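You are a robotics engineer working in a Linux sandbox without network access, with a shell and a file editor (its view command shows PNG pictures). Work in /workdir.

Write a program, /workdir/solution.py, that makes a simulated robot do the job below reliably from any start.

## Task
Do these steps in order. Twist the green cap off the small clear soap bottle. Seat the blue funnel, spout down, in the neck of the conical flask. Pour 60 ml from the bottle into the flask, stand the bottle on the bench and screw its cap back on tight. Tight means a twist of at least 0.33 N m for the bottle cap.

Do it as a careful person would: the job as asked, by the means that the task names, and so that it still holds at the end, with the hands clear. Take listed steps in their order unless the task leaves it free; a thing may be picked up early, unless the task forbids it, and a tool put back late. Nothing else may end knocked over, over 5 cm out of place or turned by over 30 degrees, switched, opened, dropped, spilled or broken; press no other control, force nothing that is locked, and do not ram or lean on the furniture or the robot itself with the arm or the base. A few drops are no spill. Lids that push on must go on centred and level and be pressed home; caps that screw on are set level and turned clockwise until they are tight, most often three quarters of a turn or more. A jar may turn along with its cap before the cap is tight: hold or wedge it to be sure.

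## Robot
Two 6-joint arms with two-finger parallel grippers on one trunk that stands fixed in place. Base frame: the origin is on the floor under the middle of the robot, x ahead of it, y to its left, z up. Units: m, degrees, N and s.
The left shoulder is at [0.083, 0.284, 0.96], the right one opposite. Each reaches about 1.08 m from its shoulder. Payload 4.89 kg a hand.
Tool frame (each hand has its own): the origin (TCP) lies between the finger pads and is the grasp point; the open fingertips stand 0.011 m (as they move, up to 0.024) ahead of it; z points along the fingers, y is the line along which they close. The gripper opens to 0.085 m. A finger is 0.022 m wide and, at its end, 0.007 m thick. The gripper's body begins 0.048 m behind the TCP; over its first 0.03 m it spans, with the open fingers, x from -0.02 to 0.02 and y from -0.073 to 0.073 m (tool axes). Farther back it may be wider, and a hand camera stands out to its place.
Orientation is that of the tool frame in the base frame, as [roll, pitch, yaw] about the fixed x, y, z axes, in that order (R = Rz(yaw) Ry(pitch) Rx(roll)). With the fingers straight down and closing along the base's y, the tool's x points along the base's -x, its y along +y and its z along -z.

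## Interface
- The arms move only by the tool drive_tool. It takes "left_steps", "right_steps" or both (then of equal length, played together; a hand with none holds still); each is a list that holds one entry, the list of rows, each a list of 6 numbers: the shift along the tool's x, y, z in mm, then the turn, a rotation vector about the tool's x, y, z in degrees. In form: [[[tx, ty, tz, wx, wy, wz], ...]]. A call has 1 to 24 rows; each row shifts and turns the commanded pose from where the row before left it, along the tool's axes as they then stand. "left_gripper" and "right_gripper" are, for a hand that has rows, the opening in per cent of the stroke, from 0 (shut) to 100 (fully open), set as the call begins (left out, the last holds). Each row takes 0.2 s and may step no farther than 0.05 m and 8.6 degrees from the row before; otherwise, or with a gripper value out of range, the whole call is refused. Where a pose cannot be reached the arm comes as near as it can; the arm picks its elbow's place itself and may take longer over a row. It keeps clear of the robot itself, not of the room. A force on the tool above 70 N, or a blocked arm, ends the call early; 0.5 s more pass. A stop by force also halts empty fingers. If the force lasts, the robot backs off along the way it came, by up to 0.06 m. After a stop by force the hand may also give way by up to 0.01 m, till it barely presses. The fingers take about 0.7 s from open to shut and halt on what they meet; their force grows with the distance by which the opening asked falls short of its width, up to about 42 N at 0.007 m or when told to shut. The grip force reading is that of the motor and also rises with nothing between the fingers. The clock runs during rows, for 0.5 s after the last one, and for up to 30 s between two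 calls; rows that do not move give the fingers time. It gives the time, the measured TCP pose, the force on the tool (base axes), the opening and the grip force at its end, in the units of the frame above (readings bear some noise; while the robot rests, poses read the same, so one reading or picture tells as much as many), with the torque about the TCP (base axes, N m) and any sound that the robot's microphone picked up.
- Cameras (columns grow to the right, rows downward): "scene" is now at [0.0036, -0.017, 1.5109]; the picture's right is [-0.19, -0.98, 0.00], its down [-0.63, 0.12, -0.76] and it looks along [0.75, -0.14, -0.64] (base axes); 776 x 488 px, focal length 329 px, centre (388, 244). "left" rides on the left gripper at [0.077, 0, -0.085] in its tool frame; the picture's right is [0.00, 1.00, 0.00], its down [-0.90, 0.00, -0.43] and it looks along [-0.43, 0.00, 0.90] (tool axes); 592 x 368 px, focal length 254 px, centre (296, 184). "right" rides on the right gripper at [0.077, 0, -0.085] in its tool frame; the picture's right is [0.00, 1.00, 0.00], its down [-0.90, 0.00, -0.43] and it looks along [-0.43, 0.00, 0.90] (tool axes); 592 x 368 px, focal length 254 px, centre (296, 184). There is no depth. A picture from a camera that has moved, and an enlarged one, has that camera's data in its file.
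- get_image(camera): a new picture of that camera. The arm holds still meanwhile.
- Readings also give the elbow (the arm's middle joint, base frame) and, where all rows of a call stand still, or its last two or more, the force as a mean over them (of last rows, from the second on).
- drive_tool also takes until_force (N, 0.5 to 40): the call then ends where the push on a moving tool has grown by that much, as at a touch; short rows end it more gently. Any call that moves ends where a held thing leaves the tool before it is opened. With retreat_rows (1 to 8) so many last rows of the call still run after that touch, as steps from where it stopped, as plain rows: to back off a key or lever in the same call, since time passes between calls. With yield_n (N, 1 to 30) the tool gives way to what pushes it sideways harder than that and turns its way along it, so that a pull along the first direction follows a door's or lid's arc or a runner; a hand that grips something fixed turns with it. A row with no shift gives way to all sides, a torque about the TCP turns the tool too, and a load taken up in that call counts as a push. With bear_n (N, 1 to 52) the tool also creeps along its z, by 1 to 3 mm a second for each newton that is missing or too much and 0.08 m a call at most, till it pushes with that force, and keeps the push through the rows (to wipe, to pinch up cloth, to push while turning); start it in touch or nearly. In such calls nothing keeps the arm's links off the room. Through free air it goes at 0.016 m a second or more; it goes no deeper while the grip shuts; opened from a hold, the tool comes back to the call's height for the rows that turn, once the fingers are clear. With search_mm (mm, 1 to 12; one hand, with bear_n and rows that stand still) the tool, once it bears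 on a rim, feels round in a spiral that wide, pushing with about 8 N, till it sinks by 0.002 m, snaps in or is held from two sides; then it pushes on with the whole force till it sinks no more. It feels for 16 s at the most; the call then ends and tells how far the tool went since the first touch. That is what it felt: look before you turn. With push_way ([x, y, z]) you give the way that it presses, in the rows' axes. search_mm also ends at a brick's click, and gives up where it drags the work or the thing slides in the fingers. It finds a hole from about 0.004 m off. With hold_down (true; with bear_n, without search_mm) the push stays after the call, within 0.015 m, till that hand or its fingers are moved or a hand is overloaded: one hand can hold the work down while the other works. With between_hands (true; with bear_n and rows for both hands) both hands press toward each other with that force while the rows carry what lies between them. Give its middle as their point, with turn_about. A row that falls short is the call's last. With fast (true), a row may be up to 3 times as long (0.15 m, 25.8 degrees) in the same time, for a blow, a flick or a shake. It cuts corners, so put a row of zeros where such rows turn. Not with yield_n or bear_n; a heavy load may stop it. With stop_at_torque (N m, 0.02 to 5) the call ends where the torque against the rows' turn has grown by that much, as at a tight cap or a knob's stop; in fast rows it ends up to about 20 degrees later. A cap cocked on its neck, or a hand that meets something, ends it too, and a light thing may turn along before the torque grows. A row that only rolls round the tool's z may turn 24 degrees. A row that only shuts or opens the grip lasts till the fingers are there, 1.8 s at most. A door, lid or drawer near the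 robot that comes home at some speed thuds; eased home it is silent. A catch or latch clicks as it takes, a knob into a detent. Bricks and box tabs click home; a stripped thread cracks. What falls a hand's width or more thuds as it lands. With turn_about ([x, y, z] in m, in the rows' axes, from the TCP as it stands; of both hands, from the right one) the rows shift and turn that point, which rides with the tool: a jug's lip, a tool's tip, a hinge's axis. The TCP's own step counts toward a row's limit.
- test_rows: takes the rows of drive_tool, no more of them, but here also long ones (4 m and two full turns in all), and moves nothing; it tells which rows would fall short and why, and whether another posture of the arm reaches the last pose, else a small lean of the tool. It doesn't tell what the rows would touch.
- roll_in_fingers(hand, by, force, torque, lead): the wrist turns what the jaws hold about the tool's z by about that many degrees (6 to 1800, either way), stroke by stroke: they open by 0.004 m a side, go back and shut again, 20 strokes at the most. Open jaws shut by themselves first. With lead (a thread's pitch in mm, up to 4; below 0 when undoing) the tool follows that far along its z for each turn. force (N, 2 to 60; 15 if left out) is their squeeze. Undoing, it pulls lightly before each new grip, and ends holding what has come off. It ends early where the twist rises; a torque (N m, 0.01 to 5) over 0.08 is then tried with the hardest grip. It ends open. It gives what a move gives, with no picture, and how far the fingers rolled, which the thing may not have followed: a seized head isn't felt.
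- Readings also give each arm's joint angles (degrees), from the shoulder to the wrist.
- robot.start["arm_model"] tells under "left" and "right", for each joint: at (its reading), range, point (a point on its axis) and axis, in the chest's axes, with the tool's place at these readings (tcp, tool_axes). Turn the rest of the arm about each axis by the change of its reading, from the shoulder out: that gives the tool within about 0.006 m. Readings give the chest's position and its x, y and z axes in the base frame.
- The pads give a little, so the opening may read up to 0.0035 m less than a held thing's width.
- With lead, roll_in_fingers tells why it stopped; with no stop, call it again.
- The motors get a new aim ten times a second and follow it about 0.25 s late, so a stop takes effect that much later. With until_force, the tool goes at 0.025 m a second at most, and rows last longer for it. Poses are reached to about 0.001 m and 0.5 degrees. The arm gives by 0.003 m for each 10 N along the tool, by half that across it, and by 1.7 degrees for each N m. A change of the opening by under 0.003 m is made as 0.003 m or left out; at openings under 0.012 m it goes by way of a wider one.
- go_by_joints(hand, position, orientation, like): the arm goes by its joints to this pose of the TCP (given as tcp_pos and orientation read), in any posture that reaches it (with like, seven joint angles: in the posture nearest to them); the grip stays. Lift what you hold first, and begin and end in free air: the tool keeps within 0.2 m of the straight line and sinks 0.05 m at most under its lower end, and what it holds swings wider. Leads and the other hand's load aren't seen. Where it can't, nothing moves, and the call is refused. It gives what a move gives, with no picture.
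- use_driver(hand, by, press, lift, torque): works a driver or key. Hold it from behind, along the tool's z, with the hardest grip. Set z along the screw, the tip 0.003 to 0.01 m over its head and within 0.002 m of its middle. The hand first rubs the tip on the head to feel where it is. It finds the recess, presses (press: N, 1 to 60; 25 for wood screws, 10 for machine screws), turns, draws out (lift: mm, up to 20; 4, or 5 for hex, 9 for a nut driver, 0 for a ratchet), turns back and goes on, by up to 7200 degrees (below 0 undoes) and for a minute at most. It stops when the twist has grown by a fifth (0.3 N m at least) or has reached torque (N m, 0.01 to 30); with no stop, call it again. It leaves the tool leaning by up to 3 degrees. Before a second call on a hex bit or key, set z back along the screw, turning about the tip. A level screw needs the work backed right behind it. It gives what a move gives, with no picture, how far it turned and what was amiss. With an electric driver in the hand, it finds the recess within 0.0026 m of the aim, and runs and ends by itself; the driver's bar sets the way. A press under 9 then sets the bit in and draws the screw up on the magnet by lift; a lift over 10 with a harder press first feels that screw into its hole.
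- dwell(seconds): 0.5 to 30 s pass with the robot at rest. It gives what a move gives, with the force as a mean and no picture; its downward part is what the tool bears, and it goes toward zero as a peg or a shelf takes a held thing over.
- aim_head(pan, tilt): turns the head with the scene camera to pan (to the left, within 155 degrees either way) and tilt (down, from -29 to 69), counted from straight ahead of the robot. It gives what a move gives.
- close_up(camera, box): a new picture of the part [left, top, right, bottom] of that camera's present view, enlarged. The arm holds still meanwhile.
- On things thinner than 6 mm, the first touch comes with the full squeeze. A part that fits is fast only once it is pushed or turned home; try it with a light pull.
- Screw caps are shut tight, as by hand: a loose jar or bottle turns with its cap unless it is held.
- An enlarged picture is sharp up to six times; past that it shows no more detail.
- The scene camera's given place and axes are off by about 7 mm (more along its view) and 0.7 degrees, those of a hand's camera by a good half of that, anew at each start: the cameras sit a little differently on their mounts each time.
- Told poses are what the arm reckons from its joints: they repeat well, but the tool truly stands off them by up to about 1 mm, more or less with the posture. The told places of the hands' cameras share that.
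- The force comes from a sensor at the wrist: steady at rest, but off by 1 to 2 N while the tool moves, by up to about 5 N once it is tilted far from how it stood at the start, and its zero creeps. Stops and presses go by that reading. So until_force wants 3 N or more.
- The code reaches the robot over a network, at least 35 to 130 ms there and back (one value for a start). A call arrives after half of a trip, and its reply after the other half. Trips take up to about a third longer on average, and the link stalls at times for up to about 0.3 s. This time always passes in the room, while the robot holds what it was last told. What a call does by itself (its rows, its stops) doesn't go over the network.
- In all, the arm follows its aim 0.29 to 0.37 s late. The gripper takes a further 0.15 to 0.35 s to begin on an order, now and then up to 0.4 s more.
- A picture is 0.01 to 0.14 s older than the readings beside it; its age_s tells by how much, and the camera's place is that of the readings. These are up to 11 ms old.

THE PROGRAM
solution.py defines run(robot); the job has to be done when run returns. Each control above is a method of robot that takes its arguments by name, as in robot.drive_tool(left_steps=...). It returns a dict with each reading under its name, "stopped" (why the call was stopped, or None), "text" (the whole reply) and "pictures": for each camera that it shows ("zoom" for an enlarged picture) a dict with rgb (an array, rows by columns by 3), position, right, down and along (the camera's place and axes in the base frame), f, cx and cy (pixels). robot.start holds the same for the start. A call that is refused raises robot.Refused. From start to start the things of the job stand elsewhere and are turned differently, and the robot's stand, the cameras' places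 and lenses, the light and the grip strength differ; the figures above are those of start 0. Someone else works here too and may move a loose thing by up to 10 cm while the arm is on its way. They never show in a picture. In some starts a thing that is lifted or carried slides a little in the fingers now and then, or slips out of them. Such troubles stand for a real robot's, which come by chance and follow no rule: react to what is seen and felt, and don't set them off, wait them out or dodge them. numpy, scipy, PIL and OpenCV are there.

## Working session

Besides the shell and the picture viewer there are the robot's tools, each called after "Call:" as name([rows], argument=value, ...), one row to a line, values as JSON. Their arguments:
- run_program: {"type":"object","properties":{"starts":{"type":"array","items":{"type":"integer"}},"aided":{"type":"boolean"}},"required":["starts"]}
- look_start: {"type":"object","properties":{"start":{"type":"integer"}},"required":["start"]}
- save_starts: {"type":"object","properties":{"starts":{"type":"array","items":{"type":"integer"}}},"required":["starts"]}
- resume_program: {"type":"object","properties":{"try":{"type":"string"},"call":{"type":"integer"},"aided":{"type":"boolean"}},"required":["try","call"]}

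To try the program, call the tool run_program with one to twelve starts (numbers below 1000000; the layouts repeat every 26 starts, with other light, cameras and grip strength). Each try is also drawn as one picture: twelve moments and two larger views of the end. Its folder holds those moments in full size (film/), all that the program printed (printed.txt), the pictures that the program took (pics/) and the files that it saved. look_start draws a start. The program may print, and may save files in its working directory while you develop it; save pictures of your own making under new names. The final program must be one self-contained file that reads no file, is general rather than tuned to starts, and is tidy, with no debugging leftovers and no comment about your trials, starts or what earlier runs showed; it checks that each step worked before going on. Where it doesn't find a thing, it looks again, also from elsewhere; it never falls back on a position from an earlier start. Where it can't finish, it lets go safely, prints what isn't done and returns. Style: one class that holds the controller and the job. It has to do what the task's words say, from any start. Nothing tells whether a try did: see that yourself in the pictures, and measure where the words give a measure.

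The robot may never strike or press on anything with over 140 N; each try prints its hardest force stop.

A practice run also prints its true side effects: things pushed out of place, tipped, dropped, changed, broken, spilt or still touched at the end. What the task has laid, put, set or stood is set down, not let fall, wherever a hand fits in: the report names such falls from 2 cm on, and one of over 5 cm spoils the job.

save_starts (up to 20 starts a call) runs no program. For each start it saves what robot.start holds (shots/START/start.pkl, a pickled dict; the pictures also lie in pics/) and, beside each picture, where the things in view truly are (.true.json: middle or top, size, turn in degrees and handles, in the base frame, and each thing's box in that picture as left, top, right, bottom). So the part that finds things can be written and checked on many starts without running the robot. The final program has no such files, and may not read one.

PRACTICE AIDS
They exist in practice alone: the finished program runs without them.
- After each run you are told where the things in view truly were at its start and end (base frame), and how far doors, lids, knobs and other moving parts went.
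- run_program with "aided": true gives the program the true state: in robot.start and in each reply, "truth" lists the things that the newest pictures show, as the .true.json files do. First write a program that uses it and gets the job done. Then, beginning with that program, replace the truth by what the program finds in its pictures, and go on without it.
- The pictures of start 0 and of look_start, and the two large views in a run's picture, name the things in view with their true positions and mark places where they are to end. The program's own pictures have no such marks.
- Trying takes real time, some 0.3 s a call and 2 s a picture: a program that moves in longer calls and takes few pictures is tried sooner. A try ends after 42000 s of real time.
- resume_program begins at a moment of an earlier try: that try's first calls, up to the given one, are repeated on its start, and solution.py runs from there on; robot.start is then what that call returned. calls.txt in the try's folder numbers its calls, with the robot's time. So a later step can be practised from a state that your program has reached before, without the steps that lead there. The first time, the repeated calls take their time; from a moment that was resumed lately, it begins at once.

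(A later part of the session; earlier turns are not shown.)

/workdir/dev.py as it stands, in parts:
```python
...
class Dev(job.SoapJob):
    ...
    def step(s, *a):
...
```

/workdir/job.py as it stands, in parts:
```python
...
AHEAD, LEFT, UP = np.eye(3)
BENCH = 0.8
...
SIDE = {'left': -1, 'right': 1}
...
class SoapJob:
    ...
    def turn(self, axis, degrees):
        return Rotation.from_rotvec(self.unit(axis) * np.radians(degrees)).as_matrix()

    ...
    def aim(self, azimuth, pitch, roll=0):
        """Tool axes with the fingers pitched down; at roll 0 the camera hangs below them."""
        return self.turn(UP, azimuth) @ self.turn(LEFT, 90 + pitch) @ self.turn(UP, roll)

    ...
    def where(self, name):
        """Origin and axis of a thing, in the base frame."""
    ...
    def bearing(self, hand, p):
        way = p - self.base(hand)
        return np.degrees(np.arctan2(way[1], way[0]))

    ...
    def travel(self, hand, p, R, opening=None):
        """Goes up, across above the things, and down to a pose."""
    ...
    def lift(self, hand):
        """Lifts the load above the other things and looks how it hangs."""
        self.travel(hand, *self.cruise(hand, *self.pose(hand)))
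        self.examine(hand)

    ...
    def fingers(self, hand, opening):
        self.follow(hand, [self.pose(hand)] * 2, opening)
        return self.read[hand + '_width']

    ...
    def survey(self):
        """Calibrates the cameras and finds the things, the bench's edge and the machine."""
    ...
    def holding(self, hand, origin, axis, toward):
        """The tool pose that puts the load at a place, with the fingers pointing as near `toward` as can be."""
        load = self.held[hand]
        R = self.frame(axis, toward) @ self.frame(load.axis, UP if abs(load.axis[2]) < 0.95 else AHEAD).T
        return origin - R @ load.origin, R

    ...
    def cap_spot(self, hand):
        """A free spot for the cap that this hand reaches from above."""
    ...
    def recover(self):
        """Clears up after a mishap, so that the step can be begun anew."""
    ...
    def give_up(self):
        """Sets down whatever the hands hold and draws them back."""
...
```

View /workdir/tmp/m.png

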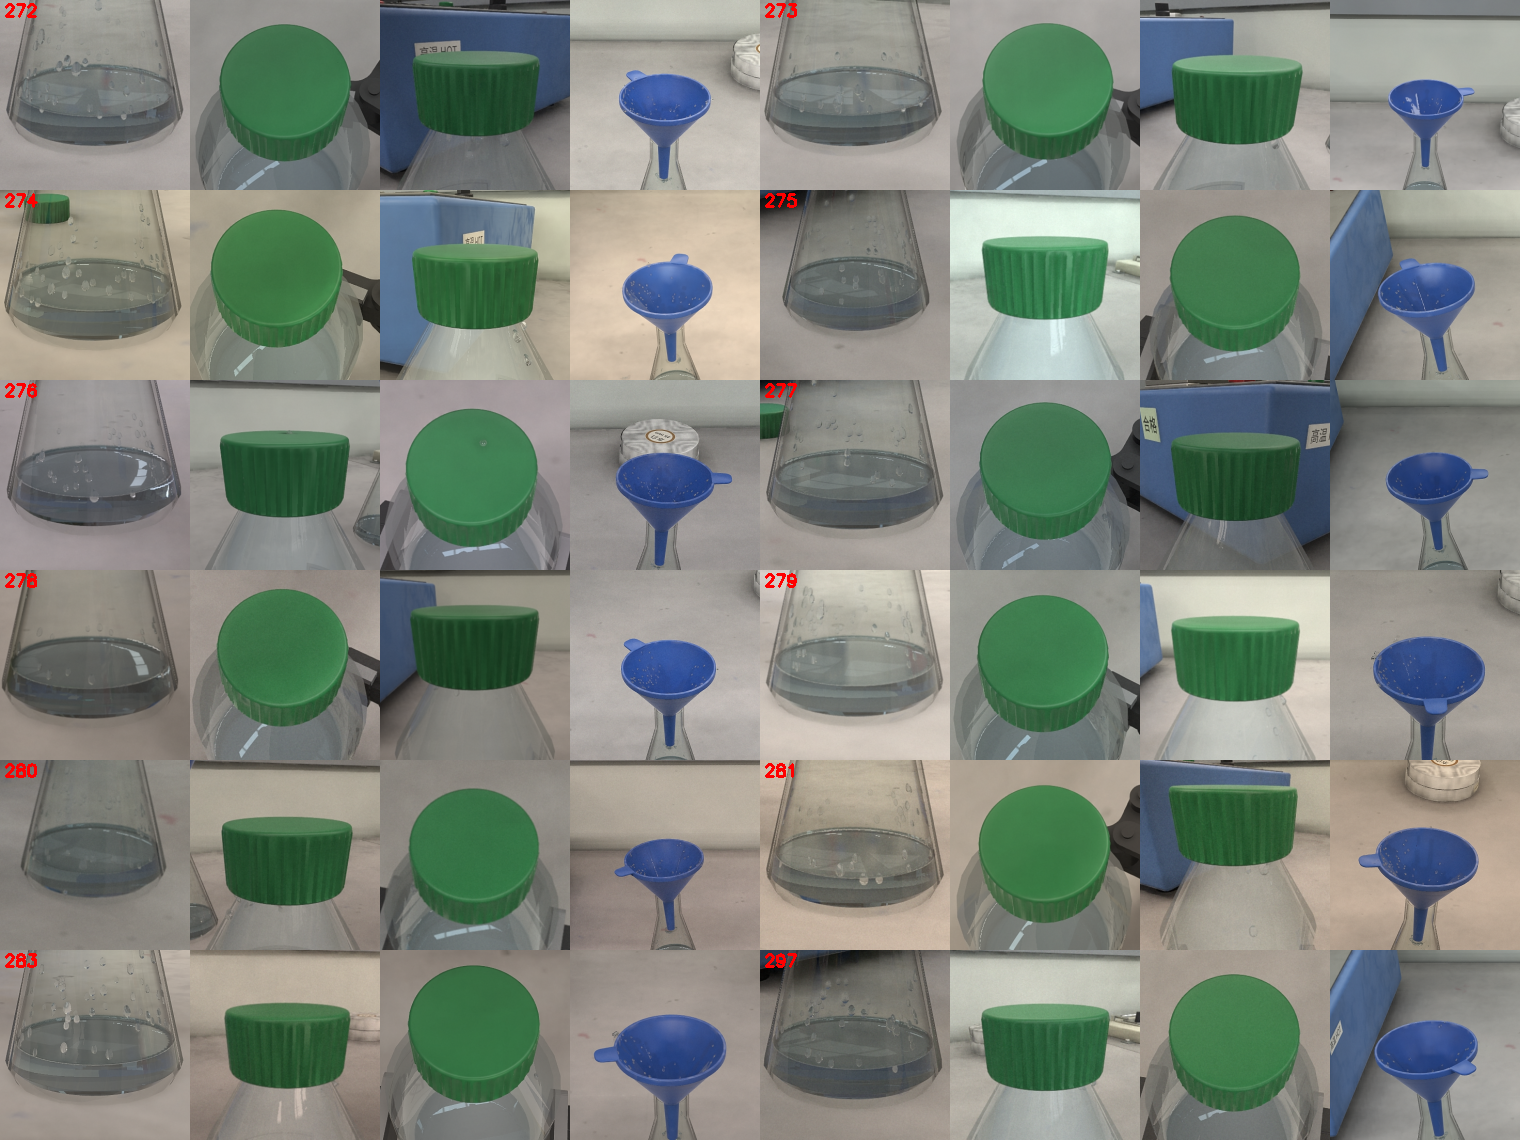

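```bash
cd /workdir && cp solution.py final_039.py && cp job.py job_039.py && cat > drop.py <<'E'
import sys; sys.path.insert(0, '/workdir')
from dev import *
def lose(j, hand):
    name = j.held[hand].name
    j.things[name] = j.where(name); j.held[hand] = None; j.astray.add(name)
    j.fingers(hand, 100)
    raise RuntimeError(f'TEST: let the {name} fall')
def attempts(j, step):
    for attempt in range(6):
        try:
            if attempt:
                j.recover(); print('   recovered', {k: np.round(v[1], 2).tolist() for k, v in j.fallen.items()})
            step(); print('OK'); return
        except RuntimeError as e: print(e)
    j.give_up(); print('NOT DONE')
def funnel(robot):
    j = Dev(robot); j.survey()
    rng = np.random.default_rng(int(abs(robot.start['left_tcp_pos'][0])*1e4))
    def drop(picker, seater):
        del j.hand_over
        here = j.where('funnel')[0]
        axis = j.turn(AHEAD, SIDE[picker]*rng.uniform(65, 90)) @ UP
        j.travel(picker, *j.holding(picker, np.r_[here[:2] - 0.05*axis[:2], BENCH + rng.uniform(0.09, 0.14)], axis, j.aim(0, 30)[:, 2]))
        lose(j, picker)
    j.hand_over = drop
    attempts(j, j.seat_funnel)
E
cat > solution.py <<'E'
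import sys; sys.path.insert(0, '/workdir')
import drop
run = drop.funnel
E
```

```text
(no output)
```

Call:
run_program(starts=[312,314,319,324], aided=true)

```text
start 312: the program crashed; ended at 20 s after 27 calls; force stops 0; side effects: none; picture: runs/040_start312/film.png
truly, at the start (base frame, m): soap bottle middle [0.81, 0.132, 0.869], turned -144.0 degrees; funnel middle [0.818, -0.089, 0.862], turned 64.0 degrees; conical flask middle [1.003, 0.271, 0.867], turned 77.0 degrees
truly, at the end (base frame, m): soap bottle middle [0.81, 0.132, 0.869], turned -144.0 degrees; funnel middle [0.818, -0.089, 0.862], turned 64.0 degrees; conical flask middle [1.003, 0.271, 0.867], turned 77.0 degrees; bottle cap middle [0.81, 0.132, 0.932], turned -144.0 degrees
^^^^^^^^^^^^^^^^^^^^^^^^^^^^^^^^^^
  File "/workdir/job.py", line 495, in close_up
    return self.picture(name, [*corner, *(corner + 2 * half)])
           ~~~~~~~~~~~~^^^^^^^^^^^^^^^^^^^^^^^^^^^^^^^^^^^^^^^
  File "/workdir/dev.py", line 35, in picture
    m = dict(n=s.n, file=os.path.basename(fs[-1]) if fs else '', view={k: x for k, x in vars(v).items() if k not in ('rgb', 'tints', 'blurred')}, truth=dict(s.truth), state=s.state(), read={k: x for k, x in s.read.items() if k not in ('pictures', 'text', 'arm_model')}, caller=[f.name for f in traceback.extract_stack()[-5:-1]])
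                                                                                                                                                                             ~~~~~~~^^
  File "/workdir/dev.py", line 39, in state
    return pickle.loads(pickle.dumps({k: v for k, v in vars(s).items() if k not in ('robot', 'read', 'log', 'meta', 'head', 'lens', 'model')}))
                        ~~~~~~~~~~~~^^^^^^^^^^^^^^^^^^^^^^^^^^^^^^^^^^^^^^^^^^^^^^^^^^^^^^^^^^^^^^^^^^^^^^^^^^^^^^^^^^^^^^^^^^^^^^^^^^^^^^^^^^
AttributeError: Can't get local object 'funnel.<locals>.drop'

During handling of the above exception, another exception occurred:

Traceback (most recent call last):
  File "/workdir/drop.py", line 26, in funnel
    attempts(j, j.seat_funnel)
    ~~~~~~~~^^^^^^^^^^^^^^^^^^
  File "/workdir/drop.py", line 13, in attempts
    step(); print('OK'); return
    ~~~~^^
  File "/workdir/dev.py", line 63, in step
    s.note('TROUBLE', name, repr(e), [f'{x.name}:{x.lineno}' for x in traceback.extract_tb(e.__traceback__)][1:]); s.depth = 0; s.save(f'fail_{s.n}')
                                                                                                                                ~~~~~~^^^^^^^^^^^^^^^
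  File "/workdir/dev.py", line 41, in save
    d = s.state(); d['model'] = s.model
  File "/workdir/dev.py", line 39, in state
    return pickle.loads(pickle.dumps({k: v for k, v in vars(s).items() if k not in ('robot', 'read', 'log', 'meta', 'head', 'lens', 'model')}))
                        ~~~~~~~~~~~~^^^^^^^^^^^^^^^^^^^^^^^^^^^^^^^^^^^^^^^^^^^^^^^^^^^^^^^^^^^^^^^^^^^^^^^^^^^^^^^^^^^^^^^^^^^^^^^^^^^^^^^^^^
AttributeError: Can't get local object 'funnel.<locals>.drop'

start 314: the program crashed; ended at 18 s after 27 calls; force stops 0; side effects: none; picture: runs/040_start314/film.png
truly, at the start (base frame, m): soap bottle middle [0.828, 0.245, 0.869], turned -72.0 degrees; funnel middle [0.847, -0.23, 0.862], turned 107.0 degrees; conical flask middle [0.794, 0.002, 0.867], turned 20.0 degrees; bottle cap middle [0.828, 0.245, 0.932], turned -72.0 degrees
truly, at the end (base frame, m): soap bottle middle [0.828, 0.245, 0.869], turned -72.0 degrees; funnel middle [0.847, -0.23, 0.862], turned 107.0 degrees; conical flask middle [0.794, 0.002, 0.867], turned 20.0 degrees; bottle cap middle [0.828, 0.245, 0.932], turned -72.0 degrees; heat press tester power switch middle [0.895, 0.51, 0.97], turned to -7.0 degrees (shut -7.0, open 7.0)
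truly, parts that move: heat press tester power switch turns from -7 (shut) to 7 (open) degrees: -7 at the start, -7 to -7 on the way, -7 at the end
^^^^^^^^^^^^^^^^^^^^^^^^^^^^^^^^^^
  File "/workdir/job.py", line 495, in close_up
    return self.picture(name, [*corner, *(corner + 2 * half)])
           ~~~~~~~~~~~~^^^^^^^^^^^^^^^^^^^^^^^^^^^^^^^^^^^^^^^
  File "/workdir/dev.py", line 35, in picture
    m = dict(n=s.n, file=os.path.basename(fs[-1]) if fs else '', view={k: x for k, x in vars(v).items() if k not in ('rgb', 'tints', 'blurred')}, truth=dict(s.truth), state=s.state(), read={k: x for k, x in s.read.items() if k not in ('pictures', 'text', 'arm_model')}, caller=[f.name for f in traceback.extract_stack()[-5:-1]])
                                                                                                                                                                             ~~~~~~~^^
  File "/workdir/dev.py", line 39, in state
    return pickle.loads(pickle.dumps({k: v for k, v in vars(s).items() if k not in ('robot', 'read', 'log', 'meta', 'head', 'lens', 'model')}))
                        ~~~~~~~~~~~~^^^^^^^^^^^^^^^^^^^^^^^^^^^^^^^^^^^^^^^^^^^^^^^^^^^^^^^^^^^^^^^^^^^^^^^^^^^^^^^^^^^^^^^^^^^^^^^^^^^^^^^^^^
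AttributeError: Can't get local object 'funnel.<locals>.drop'

During handling of the above exception, another exception occurred:

Traceback (most recent call last):
  File "/workdir/drop.py", line 26, in funnel
    attempts(j, j.seat_funnel)
    ~~~~~~~~^^^^^^^^^^^^^^^^^^
  File "/workdir/drop.py", line 13, in attempts
    step(); print('OK'); return
    ~~~~^^
  File "/workdir/dev.py", line 63, in step
    s.note('TROUBLE', name, repr(e), [f'{x.name}:{x.lineno}' for x in traceback.extract_tb(e.__traceback__)][1:]); s.depth = 0; s.save(f'fail_{s.n}')
                                                                                                                                ~~~~~~^^^^^^^^^^^^^^^
  File "/workdir/dev.py", line 41, in save
    d = s.state(); d['model'] = s.model
  File "/workdir/dev.py", line 39, in state
    return pickle.loads(pickle.dumps({k: v for k, v in vars(s).items() if k not in ('robot', 'read', 'log', 'meta', 'head', 'lens', 'model')}))
                        ~~~~~~~~~~~~^^^^^^^^^^^^^^^^^^^^^^^^^^^^^^^^^^^^^^^^^^^^^^^^^^^^^^^^^^^^^^^^^^^^^^^^^^^^^^^^^^^^^^^^^^^^^^^^^^^^^^^^^^
AttributeError: Can't get local object 'funnel.<locals>.drop'

start 319: the program crashed; ended at 20 s after 27 calls; force stops 0; side effects: none; picture: runs/040_start319/film.png
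truly, at the start (base frame, m): soap bottle middle [0.704, 0.261, 0.869], turned -19.0 degrees; funnel middle [0.91, -0.283, 0.862], turned -76.0 degrees; conical flask middle [0.743, 0.023, 0.867], turned 115.0 degrees; bottle cap middle [0.704, 0.261, 0.932], turned -19.0 degrees
truly, at the end (base frame, m): soap bottle middle [0.704, 0.261, 0.869], turned -19.0 degrees; funnel middle [0.91, -0.283, 0.862], turned -76.0 degrees; conical flask middle [0.743, 0.023, 0.867], turned 115.0 degrees; bottle cap middle [0.704, 0.261, 0.932], turned -19.0 degrees; heat press tester power switch middle [0.895, 0.51, 0.97], turned to -7.0 degrees (shut -7.0, open 7.0)
truly, parts that move: heat press tester power switch turns from -7 (shut) to 7 (open) degrees: -7 at the start, -7 to -7 on the way, -7 at the end
^^^^^^^^^^^^^^^^^^^^^^^^^^^^^^^^^^
  File "/workdir/job.py", line 495, in close_up
    return self.picture(name, [*corner, *(corner + 2 * half)])
           ~~~~~~~~~~~~^^^^^^^^^^^^^^^^^^^^^^^^^^^^^^^^^^^^^^^
  File "/workdir/dev.py", line 35, in picture
    m = dict(n=s.n, file=os.path.basename(fs[-1]) if fs else '', view={k: x for k, x in vars(v).items() if k not in ('rgb', 'tints', 'blurred')}, truth=dict(s.truth), state=s.state(), read={k: x for k, x in s.read.items() if k not in ('pictures', 'text', 'arm_model')}, caller=[f.name for f in traceback.extract_stack()[-5:-1]])
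                                                                                                                                                                             ~~~~~~~^^
  File "/workdir/dev.py", line 39, in state
    return pickle.loads(pickle.dumps({k: v for k, v in vars(s).items() if k not in ('robot', 'read', 'log', 'meta', 'head', 'lens', 'model')}))
                        ~~~~~~~~~~~~^^^^^^^^^^^^^^^^^^^^^^^^^^^^^^^^^^^^^^^^^^^^^^^^^^^^^^^^^^^^^^^^^^^^^^^^^^^^^^^^^^^^^^^^^^^^^^^^^^^^^^^^^^
AttributeError: Can't get local object 'funnel.<locals>.drop'

During handling of the above exception, another exception occurred:

Traceback (most recent call last):
  File "/workdir/drop.py", line 26, in funnel
    attempts(j, j.seat_funnel)
    ~~~~~~~~^^^^^^^^^^^^^^^^^^
  File "/workdir/drop.py", line 13, in attempts
    step(); print('OK'); return
    ~~~~^^
  File "/workdir/dev.py", line 63, in step
    s.note('TROUBLE', name, repr(e), [f'{x.name}:{x.lineno}' for x in traceback.extract_tb(e.__traceback__)][1:]); s.depth = 0; s.save(f'fail_{s.n}')
                                                                                                                                ~~~~~~^^^^^^^^^^^^^^^
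  File "/workdir/dev.py", line 41, in save
    d = s.state(); d['model'] = s.model
  File "/workdir/dev.py", line 39, in state
    return pickle.loads(pickle.dumps({k: v for k, v in vars(s).items() if k not in ('robot', 'read', 'log', 'meta', 'head', 'lens', 'model')}))
                        ~~~~~~~~~~~~^^^^^^^^^^^^^^^^^^^^^^^^^^^^^^^^^^^^^^^^^^^^^^^^^^^^^^^^^^^^^^^^^^^^^^^^^^^^^^^^^^^^^^^^^^^^^^^^^^^^^^^^^^
AttributeError: Can't get local object 'funnel.<locals>.drop'

start 324: the program crashed; ended at 19 s after 27 calls; force stops 0; side effects: none; picture: runs/040_start324/film.png
truly, at the start (base frame, m): soap bottle middle [0.792, 0.211, 0.869], turned -173.0 degrees; funnel middle [0.946, -0.211, 0.862], turned -21.0 degrees; conical flask middle [0.861, -0.009, 0.867], turned -176.0 degrees; bottle cap middle [0.792, 0.211, 0.932], turned -173.0 degrees
truly, at the end (base frame, m): soap bottle middle [0.792, 0.211, 0.869], turned -173.0 degrees; funnel middle [0.946, -0.211, 0.862], turned -21.0 degrees; conical flask middle [0.861, -0.009, 0.867], turned -176.0 degrees; bottle cap middle [0.792, 0.211, 0.932], turned -173.0 degrees
^^^^^^^^^^^^^^^^^^^^^^^^^^^^^^^^^^
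  File "/workdir/job.py", line 495, in close_up
    return self.picture(name, [*corner, *(corner + 2 * half)])
           ~~~~~~~~~~~~^^^^^^^^^^^^^^^^^^^^^^^^^^^^^^^^^^^^^^^
  File "/workdir/dev.py", line 35, in picture
    m = dict(n=s.n, file=os.path.basename(fs[-1]) if fs else '', view={k: x for k, x in vars(v).items() if k not in ('rgb', 'tints', 'blurred')}, truth=dict(s.truth), state=s.state(), read={k: x for k, x in s.read.items() if k not in ('pictures', 'text', 'arm_model')}, caller=[f.name for f in traceback.extract_stack()[-5:-1]])
                                                                                                                                                                             ~~~~~~~^^
  File "/workdir/dev.py", line 39, in state
    return pickle.loads(pickle.dumps({k: v for k, v in vars(s).items() if k not in ('robot', 'read', 'log', 'meta', 'head', 'lens', 'model')}))
                        ~~~~~~~~~~~~^^^^^^^^^^^^^^^^^^^^^^^^^^^^^^^^^^^^^^^^^^^^^^^^^^^^^^^^^^^^^^^^^^^^^^^^^^^^^^^^^^^^^^^^^^^^^^^^^^^^^^^^^^
AttributeError: Can't get local object 'funnel.<locals>.drop'

During handling of the above exception, another exception occurred:

Traceback (most recent call last):
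  File "/workdir/drop.py", line 26, in funnel
    attempts(j, j.seat_funnel)
    ~~~~~~~~^^^^^^^^^^^^^^^^^^
  File "/workdir/drop.py", line 13, in attempts
    step(); print('OK'); return
    ~~~~^^
  File "/workdir/dev.py", line 63, in step
    s.note('TROUBLE', name, repr(e), [f'{x.name}:{x.lineno}' for x in traceback.extract_tb(e.__traceback__)][1:]); s.depth = 0; s.save(f'fail_{s.n}')
                                                                                                                                ~~~~~~^^^^^^^^^^^^^^^
  File "/workdir/dev.py", line 41, in save
    d = s.state(); d['model'] = s.model
  File "/workdir/dev.py", line 39, in state
    return pickle.loads(pickle.dumps({k: v for k, v in vars(s).items() if k not in ('robot', 'read', 'log', 'meta', 'head', 'lens', 'model')}))
                        ~~~~~~~~~~~~^^^^^^^^^^^^^^^^^^^^^^^^^^^^^^^^^^^^^^^^^^^^^^^^^^^^^^^^^^^^^^^^^^^^^^^^^^^^^^^^^^^^^^^^^^^^^^^^^^^^^^^^^^
AttributeError: Can't get local object 'funnel.<locals>.drop'
```

```bash
cd /workdir && cp final_039.py solution.py
```

```text
(no output)
```

```bash
cd /workdir && cat > drop.py <<'E'
import sys; sys.path.insert(0, '/workdir')
from dev import *
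def lose(j, hand):
    name = j.held[hand].name
    j.things[name] = j.where(name); j.held[hand] = None; j.astray.add(name)
    j.fingers(hand, 100)
    raise RuntimeError(f'TEST: let the {name} fall')
def attempts(j, step):
    for attempt in range(6):
        try:
            if attempt:
                j.recover(); print('   recovered', {k: np.round(v[1], 2).tolist() for k, v in j.fallen.items()})
            step(); print('OK'); return
        except RuntimeError as e: print(e)
    j.give_up(); print('NOT DONE')
class Funnel(Dev):
    dropped = False
    def hand_over(j, picker, seater):
        if j.dropped: return super().hand_over(picker, seater)
        j.dropped = True
        rng = np.random.default_rng(int(abs(j.robot.start['left_tcp_pos'][0])*1e4))
        here = j.where('funnel')[0]
        axis = j.turn(AHEAD, SIDE[picker]*rng.uniform(65, 90)) @ UP
        j.travel(picker, *j.holding(picker, np.r_[here[:2] - 0.05*axis[:2], BENCH + rng.uniform(0.09, 0.14)], axis, j.aim(0, 30)[:, 2]))
        lose(j, picker)
def funnel(robot):
    j = Funnel(robot); j.survey(); attempts(j, j.seat_funnel)
E
cat > solution.py <<'E'
import sys; sys.path.insert(0, '/workdir')
import drop
def run(robot):
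    try: drop.funnel(robot)
    except Exception as e:
        import traceback; print('CRASH', repr(e), [f'{x.name}:{x.lineno}' for x in traceback.extract_tb(e.__traceback__)])
E
```

```text
(no output)
```

Call:
run_program(starts=[312,314,319,324], aided=true)

```text
start 312: the program ran to its end; ended at 128 s after 103 calls; force stops 0; side effects: none; picture: runs/041_start312/film.png
truly, at the start (base frame, m): soap bottle middle [0.81, 0.132, 0.869], turned -144.0 degrees; funnel middle [0.818, -0.089, 0.862], turned 64.0 degrees; conical flask middle [1.003, 0.271, 0.867], turned 77.0 degrees
truly, at the end (base frame, m): soap bottle middle [0.81, 0.132, 0.869], turned -144.0 degrees; funnel middle [1.013, 0.271, 0.937], turned 0.0 degrees; conical flask middle [1.003, 0.271, 0.867], turned 77.0 degrees; bottle cap middle [0.81, 0.132, 0.932], turned -144.0 degrees
truly, parts that move: heat press tester power switch turns from -7 (shut) to 7 (open) degrees: -7 at the start, -7 to -7 on the way, -7 at the end; heat press tester heat dial turns from 0 (shut) to 160 (open) degrees: 0 at the start, 0 to 0 on the way, 0 at the end; heat press tester start button slides from 0 (shut) to 4 (open) mm: -0 at the start, -0 to -0 on the way, -0 at the end
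TEST: let the funnel fall
   recovered {}
OK

start 314: the program ran to its end; ended at 123 s after 102 calls; force stops 0; side effects: none; picture: runs/041_start314/film.png
truly, at the start (base frame, m): soap bottle middle [0.828, 0.245, 0.869], turned -72.0 degrees; funnel middle [0.847, -0.23, 0.862], turned 107.0 degrees; conical flask middle [0.794, 0.002, 0.867], turned 20.0 degrees; bottle cap middle [0.828, 0.245, 0.932], turned -72.0 degrees
truly, at the end (base frame, m): soap bottle middle [0.828, 0.245, 0.869], turned -72.0 degrees; funnel middle [0.803, -0.002, 0.937], turned -23.0 degrees; conical flask middle [0.794, 0.002, 0.867], turned 20.0 degrees; bottle cap middle [0.828, 0.245, 0.932], turned -72.0 degrees; heat press tester power switch middle [0.895, 0.51, 0.97], turned to -7.0 degrees (shut -7.0, open 7.0)
truly, parts that move: heat press tester power switch turns from -7 (shut) to 7 (open) degrees: -7 at the start, -7 to -7 on the way, -7 at the end
TEST: let the funnel fall
   recovered {}
OK

start 319: the program ran to its end; ended at 133 s after 103 calls; force stops 0; side effects: none; picture: runs/041_start319/film.png
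truly, at the start (base frame, m): soap bottle middle [0.704, 0.261, 0.869], turned -19.0 degrees; funnel middle [0.91, -0.283, 0.862], turned -76.0 degrees; conical flask middle [0.743, 0.023, 0.867], turned 115.0 degrees; bottle cap middle [0.704, 0.261, 0.932], turned -19.0 degrees
truly, at the end (base frame, m): soap bottle middle [0.704, 0.261, 0.869], turned -19.0 degrees; funnel middle [0.74, 0.033, 0.937], turned 106.0 degrees; conical flask middle [0.743, 0.023, 0.867], turned 114.0 degrees; bottle cap middle [0.704, 0.261, 0.932], turned -19.0 degrees; heat press tester power switch middle [0.895, 0.51, 0.97], turned to -7.0 degrees (shut -7.0, open 7.0)
truly, parts that move: heat press tester power switch turns from -7 (shut) to 7 (open) degrees: -7 at the start, -7 to -7 on the way, -7 at the end; rub tester specimen clamp turns from 0 (shut) to 100 (open) degrees: -0 at the start, -0 to -0 on the way, -0 at the end
TEST: let the funnel fall
   recovered {}
OK

start 324: the program ran to its end; ended at 125 s after 99 calls; force stops 0; side effects: none; picture: runs/041_start324/film.png
truly, at the start (base frame, m): soap bottle middle [0.792, 0.211, 0.869], turned -173.0 degrees; funnel middle [0.946, -0.211, 0.862], turned -21.0 degrees; conical flask middle [0.861, -0.009, 0.867], turned -176.0 degrees; bottle cap middle [0.792, 0.211, 0.932], turned -173.0 degrees
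truly, at the end (base frame, m): soap bottle middle [0.792, 0.211, 0.869], turned -173.0 degrees; funnel middle [0.858, 0.001, 0.937], turned 109.0 degrees; conical flask middle [0.861, -0.009, 0.867], turned -176.0 degrees; bottle cap middle [0.792, 0.211, 0.932], turned -173.0 degrees
TEST: let the funnel fall
   recovered {}
OK
```

```bash
cd /workdir && cp final_039.py solution.py
```

```text
(no output)
```

```bash
cd /workdir && python - <<'E'
s = open('drop.py').read()
s = s.replace("SIDE[picker]*rng.uniform(65, 90)) @ UP", "SIDE[picker]*rng.uniform(112, 122)) @ UP; axis = j.turn(UP, rng.uniform(-25, 25)) @ axis")
s = s.replace("BENCH + rng.uniform(0.09, 0.14)], axis, j.aim(0, 30)[:, 2])", "BENCH + rng.uniform(0.09, 0.11)], axis, j.aim(0, 45)[:, 2])")
s += '''
class Cap(Dev):
    dropped = False
    def leave_cap(j, hand):
        if j.dropped: return super().leave_cap(hand)
        j.dropped = True
        spot = j.cap_spot(hand) + 0.06*AHEAD
        rng = np.random.default_rng(int(abs(j.robot.start['left_tcp_pos'][0])*1e4))
        j.lift(hand)
        R = j.aim(j.bearing(hand, spot) + rng.uniform(-30, 30), 22, 180)
        j.travel(hand, np.r_[spot[:2], BENCH + 0.036], R)
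        lose(j, hand)
def cap(robot):
    j = Cap(robot); j.survey(); attempts(j, j.uncap); print('cap', j.where('cap'))
'''
open('drop.py','w').write(s)
E
cat > solution.py <<'E'
import sys; sys.path.insert(0, '/workdir')
import drop
def run(robot):
    try: drop.funnel(robot)
    except Exception as e:
        import traceback; print('CRASH', repr(e), [f'{x.name}:{x.lineno}' for x in traceback.extract_tb(e.__traceback__)])
E
```

```text
(no output)
```

Call:
run_program(starts=[312,314,319,324], aided=true)

```text
start 312: the program ran to its end; ended at 109 s after 89 calls; force stops 0; side effects: none; picture: runs/042_start312/film.png
truly, at the start (base frame, m): soap bottle middle [0.81, 0.132, 0.869], turned -144.0 degrees; funnel middle [0.818, -0.089, 0.862], turned 64.0 degrees; conical flask middle [1.003, 0.271, 0.867], turned 77.0 degrees
truly, at the end (base frame, m): soap bottle middle [0.81, 0.132, 0.869], turned -144.0 degrees; funnel middle [1.011, 0.265, 0.937], turned -37.0 degrees; conical flask middle [1.003, 0.271, 0.867], turned 77.0 degrees; bottle cap middle [0.81, 0.132, 0.932], turned -144.0 degrees
truly, parts that move: heat press tester start button slides from 0 (shut) to 4 (open) mm: -0 at the start, -0 to -0 on the way, -0 at the end; heat press tester power switch turns from -7 (shut) to 7 (open) degrees: -7 at the start, -7 to -7 on the way, -7 at the end; heat press tester heat dial turns from 0 (shut) to 160 (open) degrees: 0 at the start, 0 to 0 on the way, 0 at the end; heat press tester hot plate lid turns from 0 (shut) to 100 (open) degrees: -0 at the start, -0 to -0 on the way, -0 at the end
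TEST: let the funnel fall
   recovered {'funnel': [-0.35, -0.84, -0.4]}
OK

start 314: the program ran to its end; ended at 88 s after 78 calls; force stops 0; side effects: none; picture: runs/042_start314/film.png
truly, at the start (base frame, m): soap bottle middle [0.828, 0.245, 0.869], turned -72.0 degrees; funnel middle [0.847, -0.23, 0.862], turned 107.0 degrees; conical flask middle [0.794, 0.002, 0.867], turned 20.0 degrees; bottle cap middle [0.828, 0.245, 0.932], turned -72.0 degrees
truly, at the end (base frame, m): soap bottle middle [0.828, 0.245, 0.869], turned -72.0 degrees; funnel middle [0.793, -0.008, 0.937], turned -96.0 degrees; conical flask middle [0.794, 0.002, 0.867], turned 20.0 degrees; bottle cap middle [0.828, 0.245, 0.932], turned -72.0 degrees; heat press tester power switch middle [0.895, 0.51, 0.97], turned to -7.0 degrees (shut -7.0, open 7.0)
truly, parts that move: heat press tester power switch turns from -7 (shut) to 7 (open) degrees: -7 at the start, -7 to -7 on the way, -7 at the end
no free way for the right arm
   recovered {}
OK

start 319: the program ran to its end; ended at 94 s after 79 calls; force stops 0; side effects: none; picture: runs/042_start319/film.png
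truly, at the start (base frame, m): soap bottle middle [0.704, 0.261, 0.869], turned -19.0 degrees; funnel middle [0.91, -0.283, 0.862], turned -76.0 degrees; conical flask middle [0.743, 0.023, 0.867], turned 115.0 degrees; bottle cap middle [0.704, 0.261, 0.932], turned -19.0 degrees
truly, at the end (base frame, m): soap bottle middle [0.704, 0.261, 0.869], turned -19.0 degrees; funnel middle [0.744, 0.033, 0.936], turned 84.0 degrees; conical flask middle [0.743, 0.023, 0.867], turned 114.0 degrees; bottle cap middle [0.704, 0.261, 0.932], turned -19.0 degrees; heat press tester power switch middle [0.895, 0.51, 0.97], turned to -7.0 degrees (shut -7.0, open 7.0)
truly, parts that move: heat press tester power switch turns from -7 (shut) to 7 (open) degrees: -7 at the start, -7 to -7 on the way, -7 at the end; rub tester specimen clamp turns from 0 (shut) to 100 (open) degrees: -0 at the start, -0 to -0 on the way, -0 at the end
no free way for the right arm
   recovered {}
OK

start 324: the program ran to its end; ended at 95 s after 85 calls; force stops 0; side effects: none; picture: runs/042_start324/film.png
truly, at the start (base frame, m): soap bottle middle [0.792, 0.211, 0.869], turned -173.0 degrees; funnel middle [0.946, -0.211, 0.862], turned -21.0 degrees; conical flask middle [0.861, -0.009, 0.867], turned -176.0 degrees; bottle cap middle [0.792, 0.211, 0.932], turned -173.0 degrees
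truly, at the end (base frame, m): soap bottle middle [0.792, 0.211, 0.869], turned -173.0 degrees; funnel middle [0.869, -0.003, 0.936], turned 34.0 degrees; conical flask middle [0.861, -0.009, 0.867], turned -176.0 degrees; bottle cap middle [0.792, 0.211, 0.932], turned -173.0 degrees
no free way for the right arm
   recovered {}
OK
```

```bash
cd /workdir && cp final_039.py solution.py
```

```text
(no output)
```

```bash
cd /workdir && cmp solution.py final_039.py && echo same && wc -l solution.py && python -c "import ast;ast.parse(open('solution.py').read());print('ok')" && grep -nE "open\(|pickle|imwrite|np\.save|truth|start [0-9]|trial" solution.py | head; grep -c '^class ' solution.py; grep -n '^class \|^def ' solution.py
```

```text
same
1783 solution.py
ok
1
65:class SoapJob:
1782:def run(robot):
```

```bash
cd /workdir && sed -n 1,110p solution.py && echo ... && sed -n 1700,1783p solution.py && grep -n "print(" solution.py
```

```text
"""Uncap the soap bottle, seat the funnel in the flask, pour 60 ml through it and cap the bottle again."""
from contextlib import contextmanager
from types import SimpleNamespace

import cv2
import numpy as np
from numpy.linalg import norm
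from scipy.ndimage import gaussian_filter1d, map_coordinates
from scipy.spatial.distance import cdist
from scipy.spatial.transform import Rotation

AHEAD, LEFT, UP = np.eye(3)
BENCH = 0.8
MIDDLE = np.array([0.9, 0, BENCH])
SIDE = {'left': -1, 'right': 1}
OTHER = {'left': 'right', 'right': 'left'}

# The things are bodies of revolution: (radius, height) along their own axes, in m.
SHAPES = {
    'bottle': [(0, 0), (0.0303, 0), (0.0303, 0.0955), (0.0145, 0.12), (0.0145, 0.138), (0, 0.138)],
    'cap': [(0, 0), (0.01835, 0), (0.01835, 0.017), (0, 0.017)],
    'funnel': [(0, 0), (0.0571, 0), (0.0571, 0.006), (0.0082, 0.0708), (0.0052, 0.125), (0, 0.125)],
    'flask': [(0, 0), (0.0372, 0), (0.0416, 0.0075), (0.0188, 0.1003), (0.0188, 0.135), (0, 0.135)],
}
# A thing on its side: the height of its origin and the slope of its axis.
LYING = {'cap': (0.01835, 0), 'bottle': (0.0303, 0), 'funnel': (0.0547, 23.5)}
FLASK_INSIDE = [(0, 0.0042), (0.036, 0.0042), (0.0394, 0.0072), (0.0165, 0.1), (0.0165, 0.135), (0, 0.135)]
# What the bottle keeps (ml) when it is tipped by so many degrees.
CAPACITY = np.array([(60, 252), (70, 220), (74, 195), (78, 163), (86, 92), (90, 58), (96, 19), (104, 0)])
WANTED = 60
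# Less than this (ml) lies in the flask as drops and shows no level. A pool's edge stands this far (m) above its level.
PUDDLE = 20
MENISCUS = 0.0008
CAP_SEAT = 0.1228
FUNNEL_SEAT = 0.1995
STEADY_GRIP = 0.062
POUR_GRIP = 0.042
CAP_GRIP = 0.025
THREAD = 3
TIGHT = 0.5
PINCH = 29
ROOMY = 0.03
DARK, GREEN, BLUE, WATERY, PALE = range(5)
TINT = {'bottle': PALE, 'flask': DARK, 'cap': GREEN, 'funnel': BLUE}

# A hand camera's nominal place and axes in the tool frame, and the edges of an open finger (mm)
# by which its real mounting is measured: from, to, and the way to the darker side.
EYE = np.array([0.077, 0, -0.085])
EYE_AXES = np.array([[0, -0.90276, -0.43017], [1, 0, 0], [0, -0.43017, 0.90276]])
FINGER_EDGES = np.array([
    [(11, 45.4, 7.7), (11, 48.3, 7.7), (0, 0, -1)],
    [(6, 42.68, 10.9), (-5, 42.68, 10.9), (0, 0, -1)],
    [(-10.82, 42.68, 0.7), (-10.82, 42.66, -24.5), (1, 0, 0)],
    [(11, 44.1, 3.7), (11, 44.1, -24.5), (0, -1, 0)],
    [(11, 49.36, -6.3), (11, 49.35, -24.5), (0, 1, 0)],
    [(11, 45.2, -26.6), (11, 48.2, -26.6), (0, 0, -1)]]) / 1000

# Balls (x, y, z, radius) that wrap the gripper's body, its camera and the last wrist link.
HAND_BALLS = np.array([
    (0, 0.05, -0.062, 0.025), (0, -0.05, -0.062, 0.025), (0, 0, -0.066, 0.024), (0, 0, -0.095, 0.041),
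    (0, 0, -0.13, 0.041), (0, 0, -0.165, 0.042), (0, 0, -0.2, 0.044), (0, 0, -0.242, 0.047),
    (0, 0, -0.265, 0.044), (0.084, 0, -0.102, 0.026), (0.053, 0, -0.102, 0.015)])


class SoapJob:
    """Controller for the two arms and the job that they do."""

    def __init__(self, robot):
        self.robot = robot
        self.read = robot.start
        self.model = robot.start.get('arm_model')
        self.lens = dict(robot.start.get('pictures') or {})
        self.mount = {camera: (np.zeros(3), np.eye(3)) for camera in ('scene', 'left', 'right')}
        self.things = {}
        self.doubt = {}
        self.plain = dict.fromkeys(self.mount, 0)
        self.held = {'left': None, 'right': None}
        self.astray = set()
        self.fallen = {}
        self.capped = True
        self.tight = False
        self.seated = False
        self.edge = 0.5
        self.machine = None
        self.tab = None
        self.poured = 0
        self.doses = []
        self.content = 250
        self.letdowns = dict.fromkeys(SIDE, 0)

    # ------------------------------------------------------------------ geometry

    @staticmethod
    def unit(v):
        return np.asarray(v, float) / norm(v)

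    def turn(self, axis, degrees):
        return Rotation.from_rotvec(self.unit(axis) * np.radians(degrees)).as_matrix()

    def angle(self, a, b):
        return np.degrees(np.arctan2(norm(np.cross(a, b)), a @ b))

    def frame(self, axis, toward):
        """Axes whose z is `axis` and whose x leans to `toward`."""
        z = self.unit(axis)
        y = self.unit(np.cross(z, toward))
        return np.column_stack([np.cross(y, z), y, z])

    def aim(self, azimuth, pitch, roll=0):
        """Tool axes with the fingers pitched down; at roll 0 the camera hangs below them."""
...
        if rolled < 150 or height > 0.005 or lean > 8:
            raise RuntimeError('the cap has jammed askew')
        self.tight = True

    def recap(self):
        if not self.tight:
            self.locate('cap')
            holder, capper = self.share_out()
            with self.supposing():
                self.pretend_to_steady(holder, self.work_spot(holder)[1])
                spot = None if self.capped or self.cap_grasp(capper, self.where('cap')[0])[0] > 0.008 else self.cap_spot(capper)
            if spot is not None:
                self.fetch('cap', spot)
            self.steady_bottle(holder)
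            if self.capped:
                self.unscrew(capper)
            else:
                self.reach_for(capper, 'cap', 1, lambda at: self.cap_grasp(capper, at), 70)
                self.take(capper, 'cap', 0.032, 0.04)
            self.set_cap(capper)
            self.tighten(capper)
            self.park(capper)
        self.stand_bottle()

    # ------------------------------------------------------------------ the job

    def recover(self):
        """Clears up after a mishap, so that the step can be begun anew."""
        self.call('dwell', seconds=1.5)
        if all(load and load.name == 'funnel' for load in self.held.values()):
            self.let_go(min(SIDE, key=lambda hand: self.held[hand].axis[2]), 60)
        for hand in SIDE:
            if not self.held[hand]:
                self.fingers(hand, 100)
                self.park(hand)
        if self.holder_of('cap'):
            self.leave_cap(self.holder_of('cap'))
        self.stand_bottle()
        for name in sorted(self.astray):
            self.retrieve(name)
            self.astray.remove(name)
        if 'bottle' in self.fallen:
            self.pick_up('bottle')
            self.stand_bottle()
        if 'cap' in self.fallen:
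            self.leave_cap(self.pick_up('cap'))

    def give_up(self):
        """Sets down whatever the hands hold and draws them back."""
        for hand, load in list(self.held.items()):
            try:
                if load and self.where(load.name)[0][2] > BENCH + 0.006:
                    # The funnel may have to be laid on its side, and then it rolls.
                    back = self.edge + (0.2 if load.name == 'funnel' else 0.08)
                    spots = self.free_spots(load.name, dict.fromkeys(SHAPES, 0.15), np.array([back, -0.3 * SIDE[hand], BENCH]))
                    self.stand(hand, spots[spots[:, 0] > back - 0.03][0], anyhow=load.name != 'bottle')
                if load:
                    self.release(hand)
                self.park(hand)
            except (RuntimeError, IndexError) as trouble:
                print(f'The {hand} hand stays where it is: {trouble}.')

    def run(self):
        steps = [('find the things', self.survey), ('twist the cap off', self.uncap), ('seat the funnel', self.seat_funnel),
                 (f'pour {WANTED} ml', self.pour), ('stand the bottle', self.stand_bottle), ('screw the cap on', self.recap),
                 ('leave the funnel seated', self.seat_funnel)]
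        for number, (what, step) in enumerate(steps):
            for attempt in range(7):
                try:
                    if attempt:
                        self.recover()
                    step()
                    break
                except RuntimeError as trouble:
                    print(f'Trying to {what}: {trouble}.')
            else:
                self.give_up()
                print('Not done: ' + '; '.join(what for what, _ in steps[number:]) + '.')
                return
        print(f'Done; the flask holds {self.poured:.0f} ml.')


def run(robot):
    SoapJob(robot).run()
1760:                print(f'The {hand} hand stays where it is: {trouble}.')
1774:                    print(f'Trying to {what}: {trouble}.')
1777:                print('Not done: ' + '; '.join(what for what, _ in steps[number:]) + '.')
1779:        print(f'Done; the flask holds {self.poured:.0f} ml.')
```

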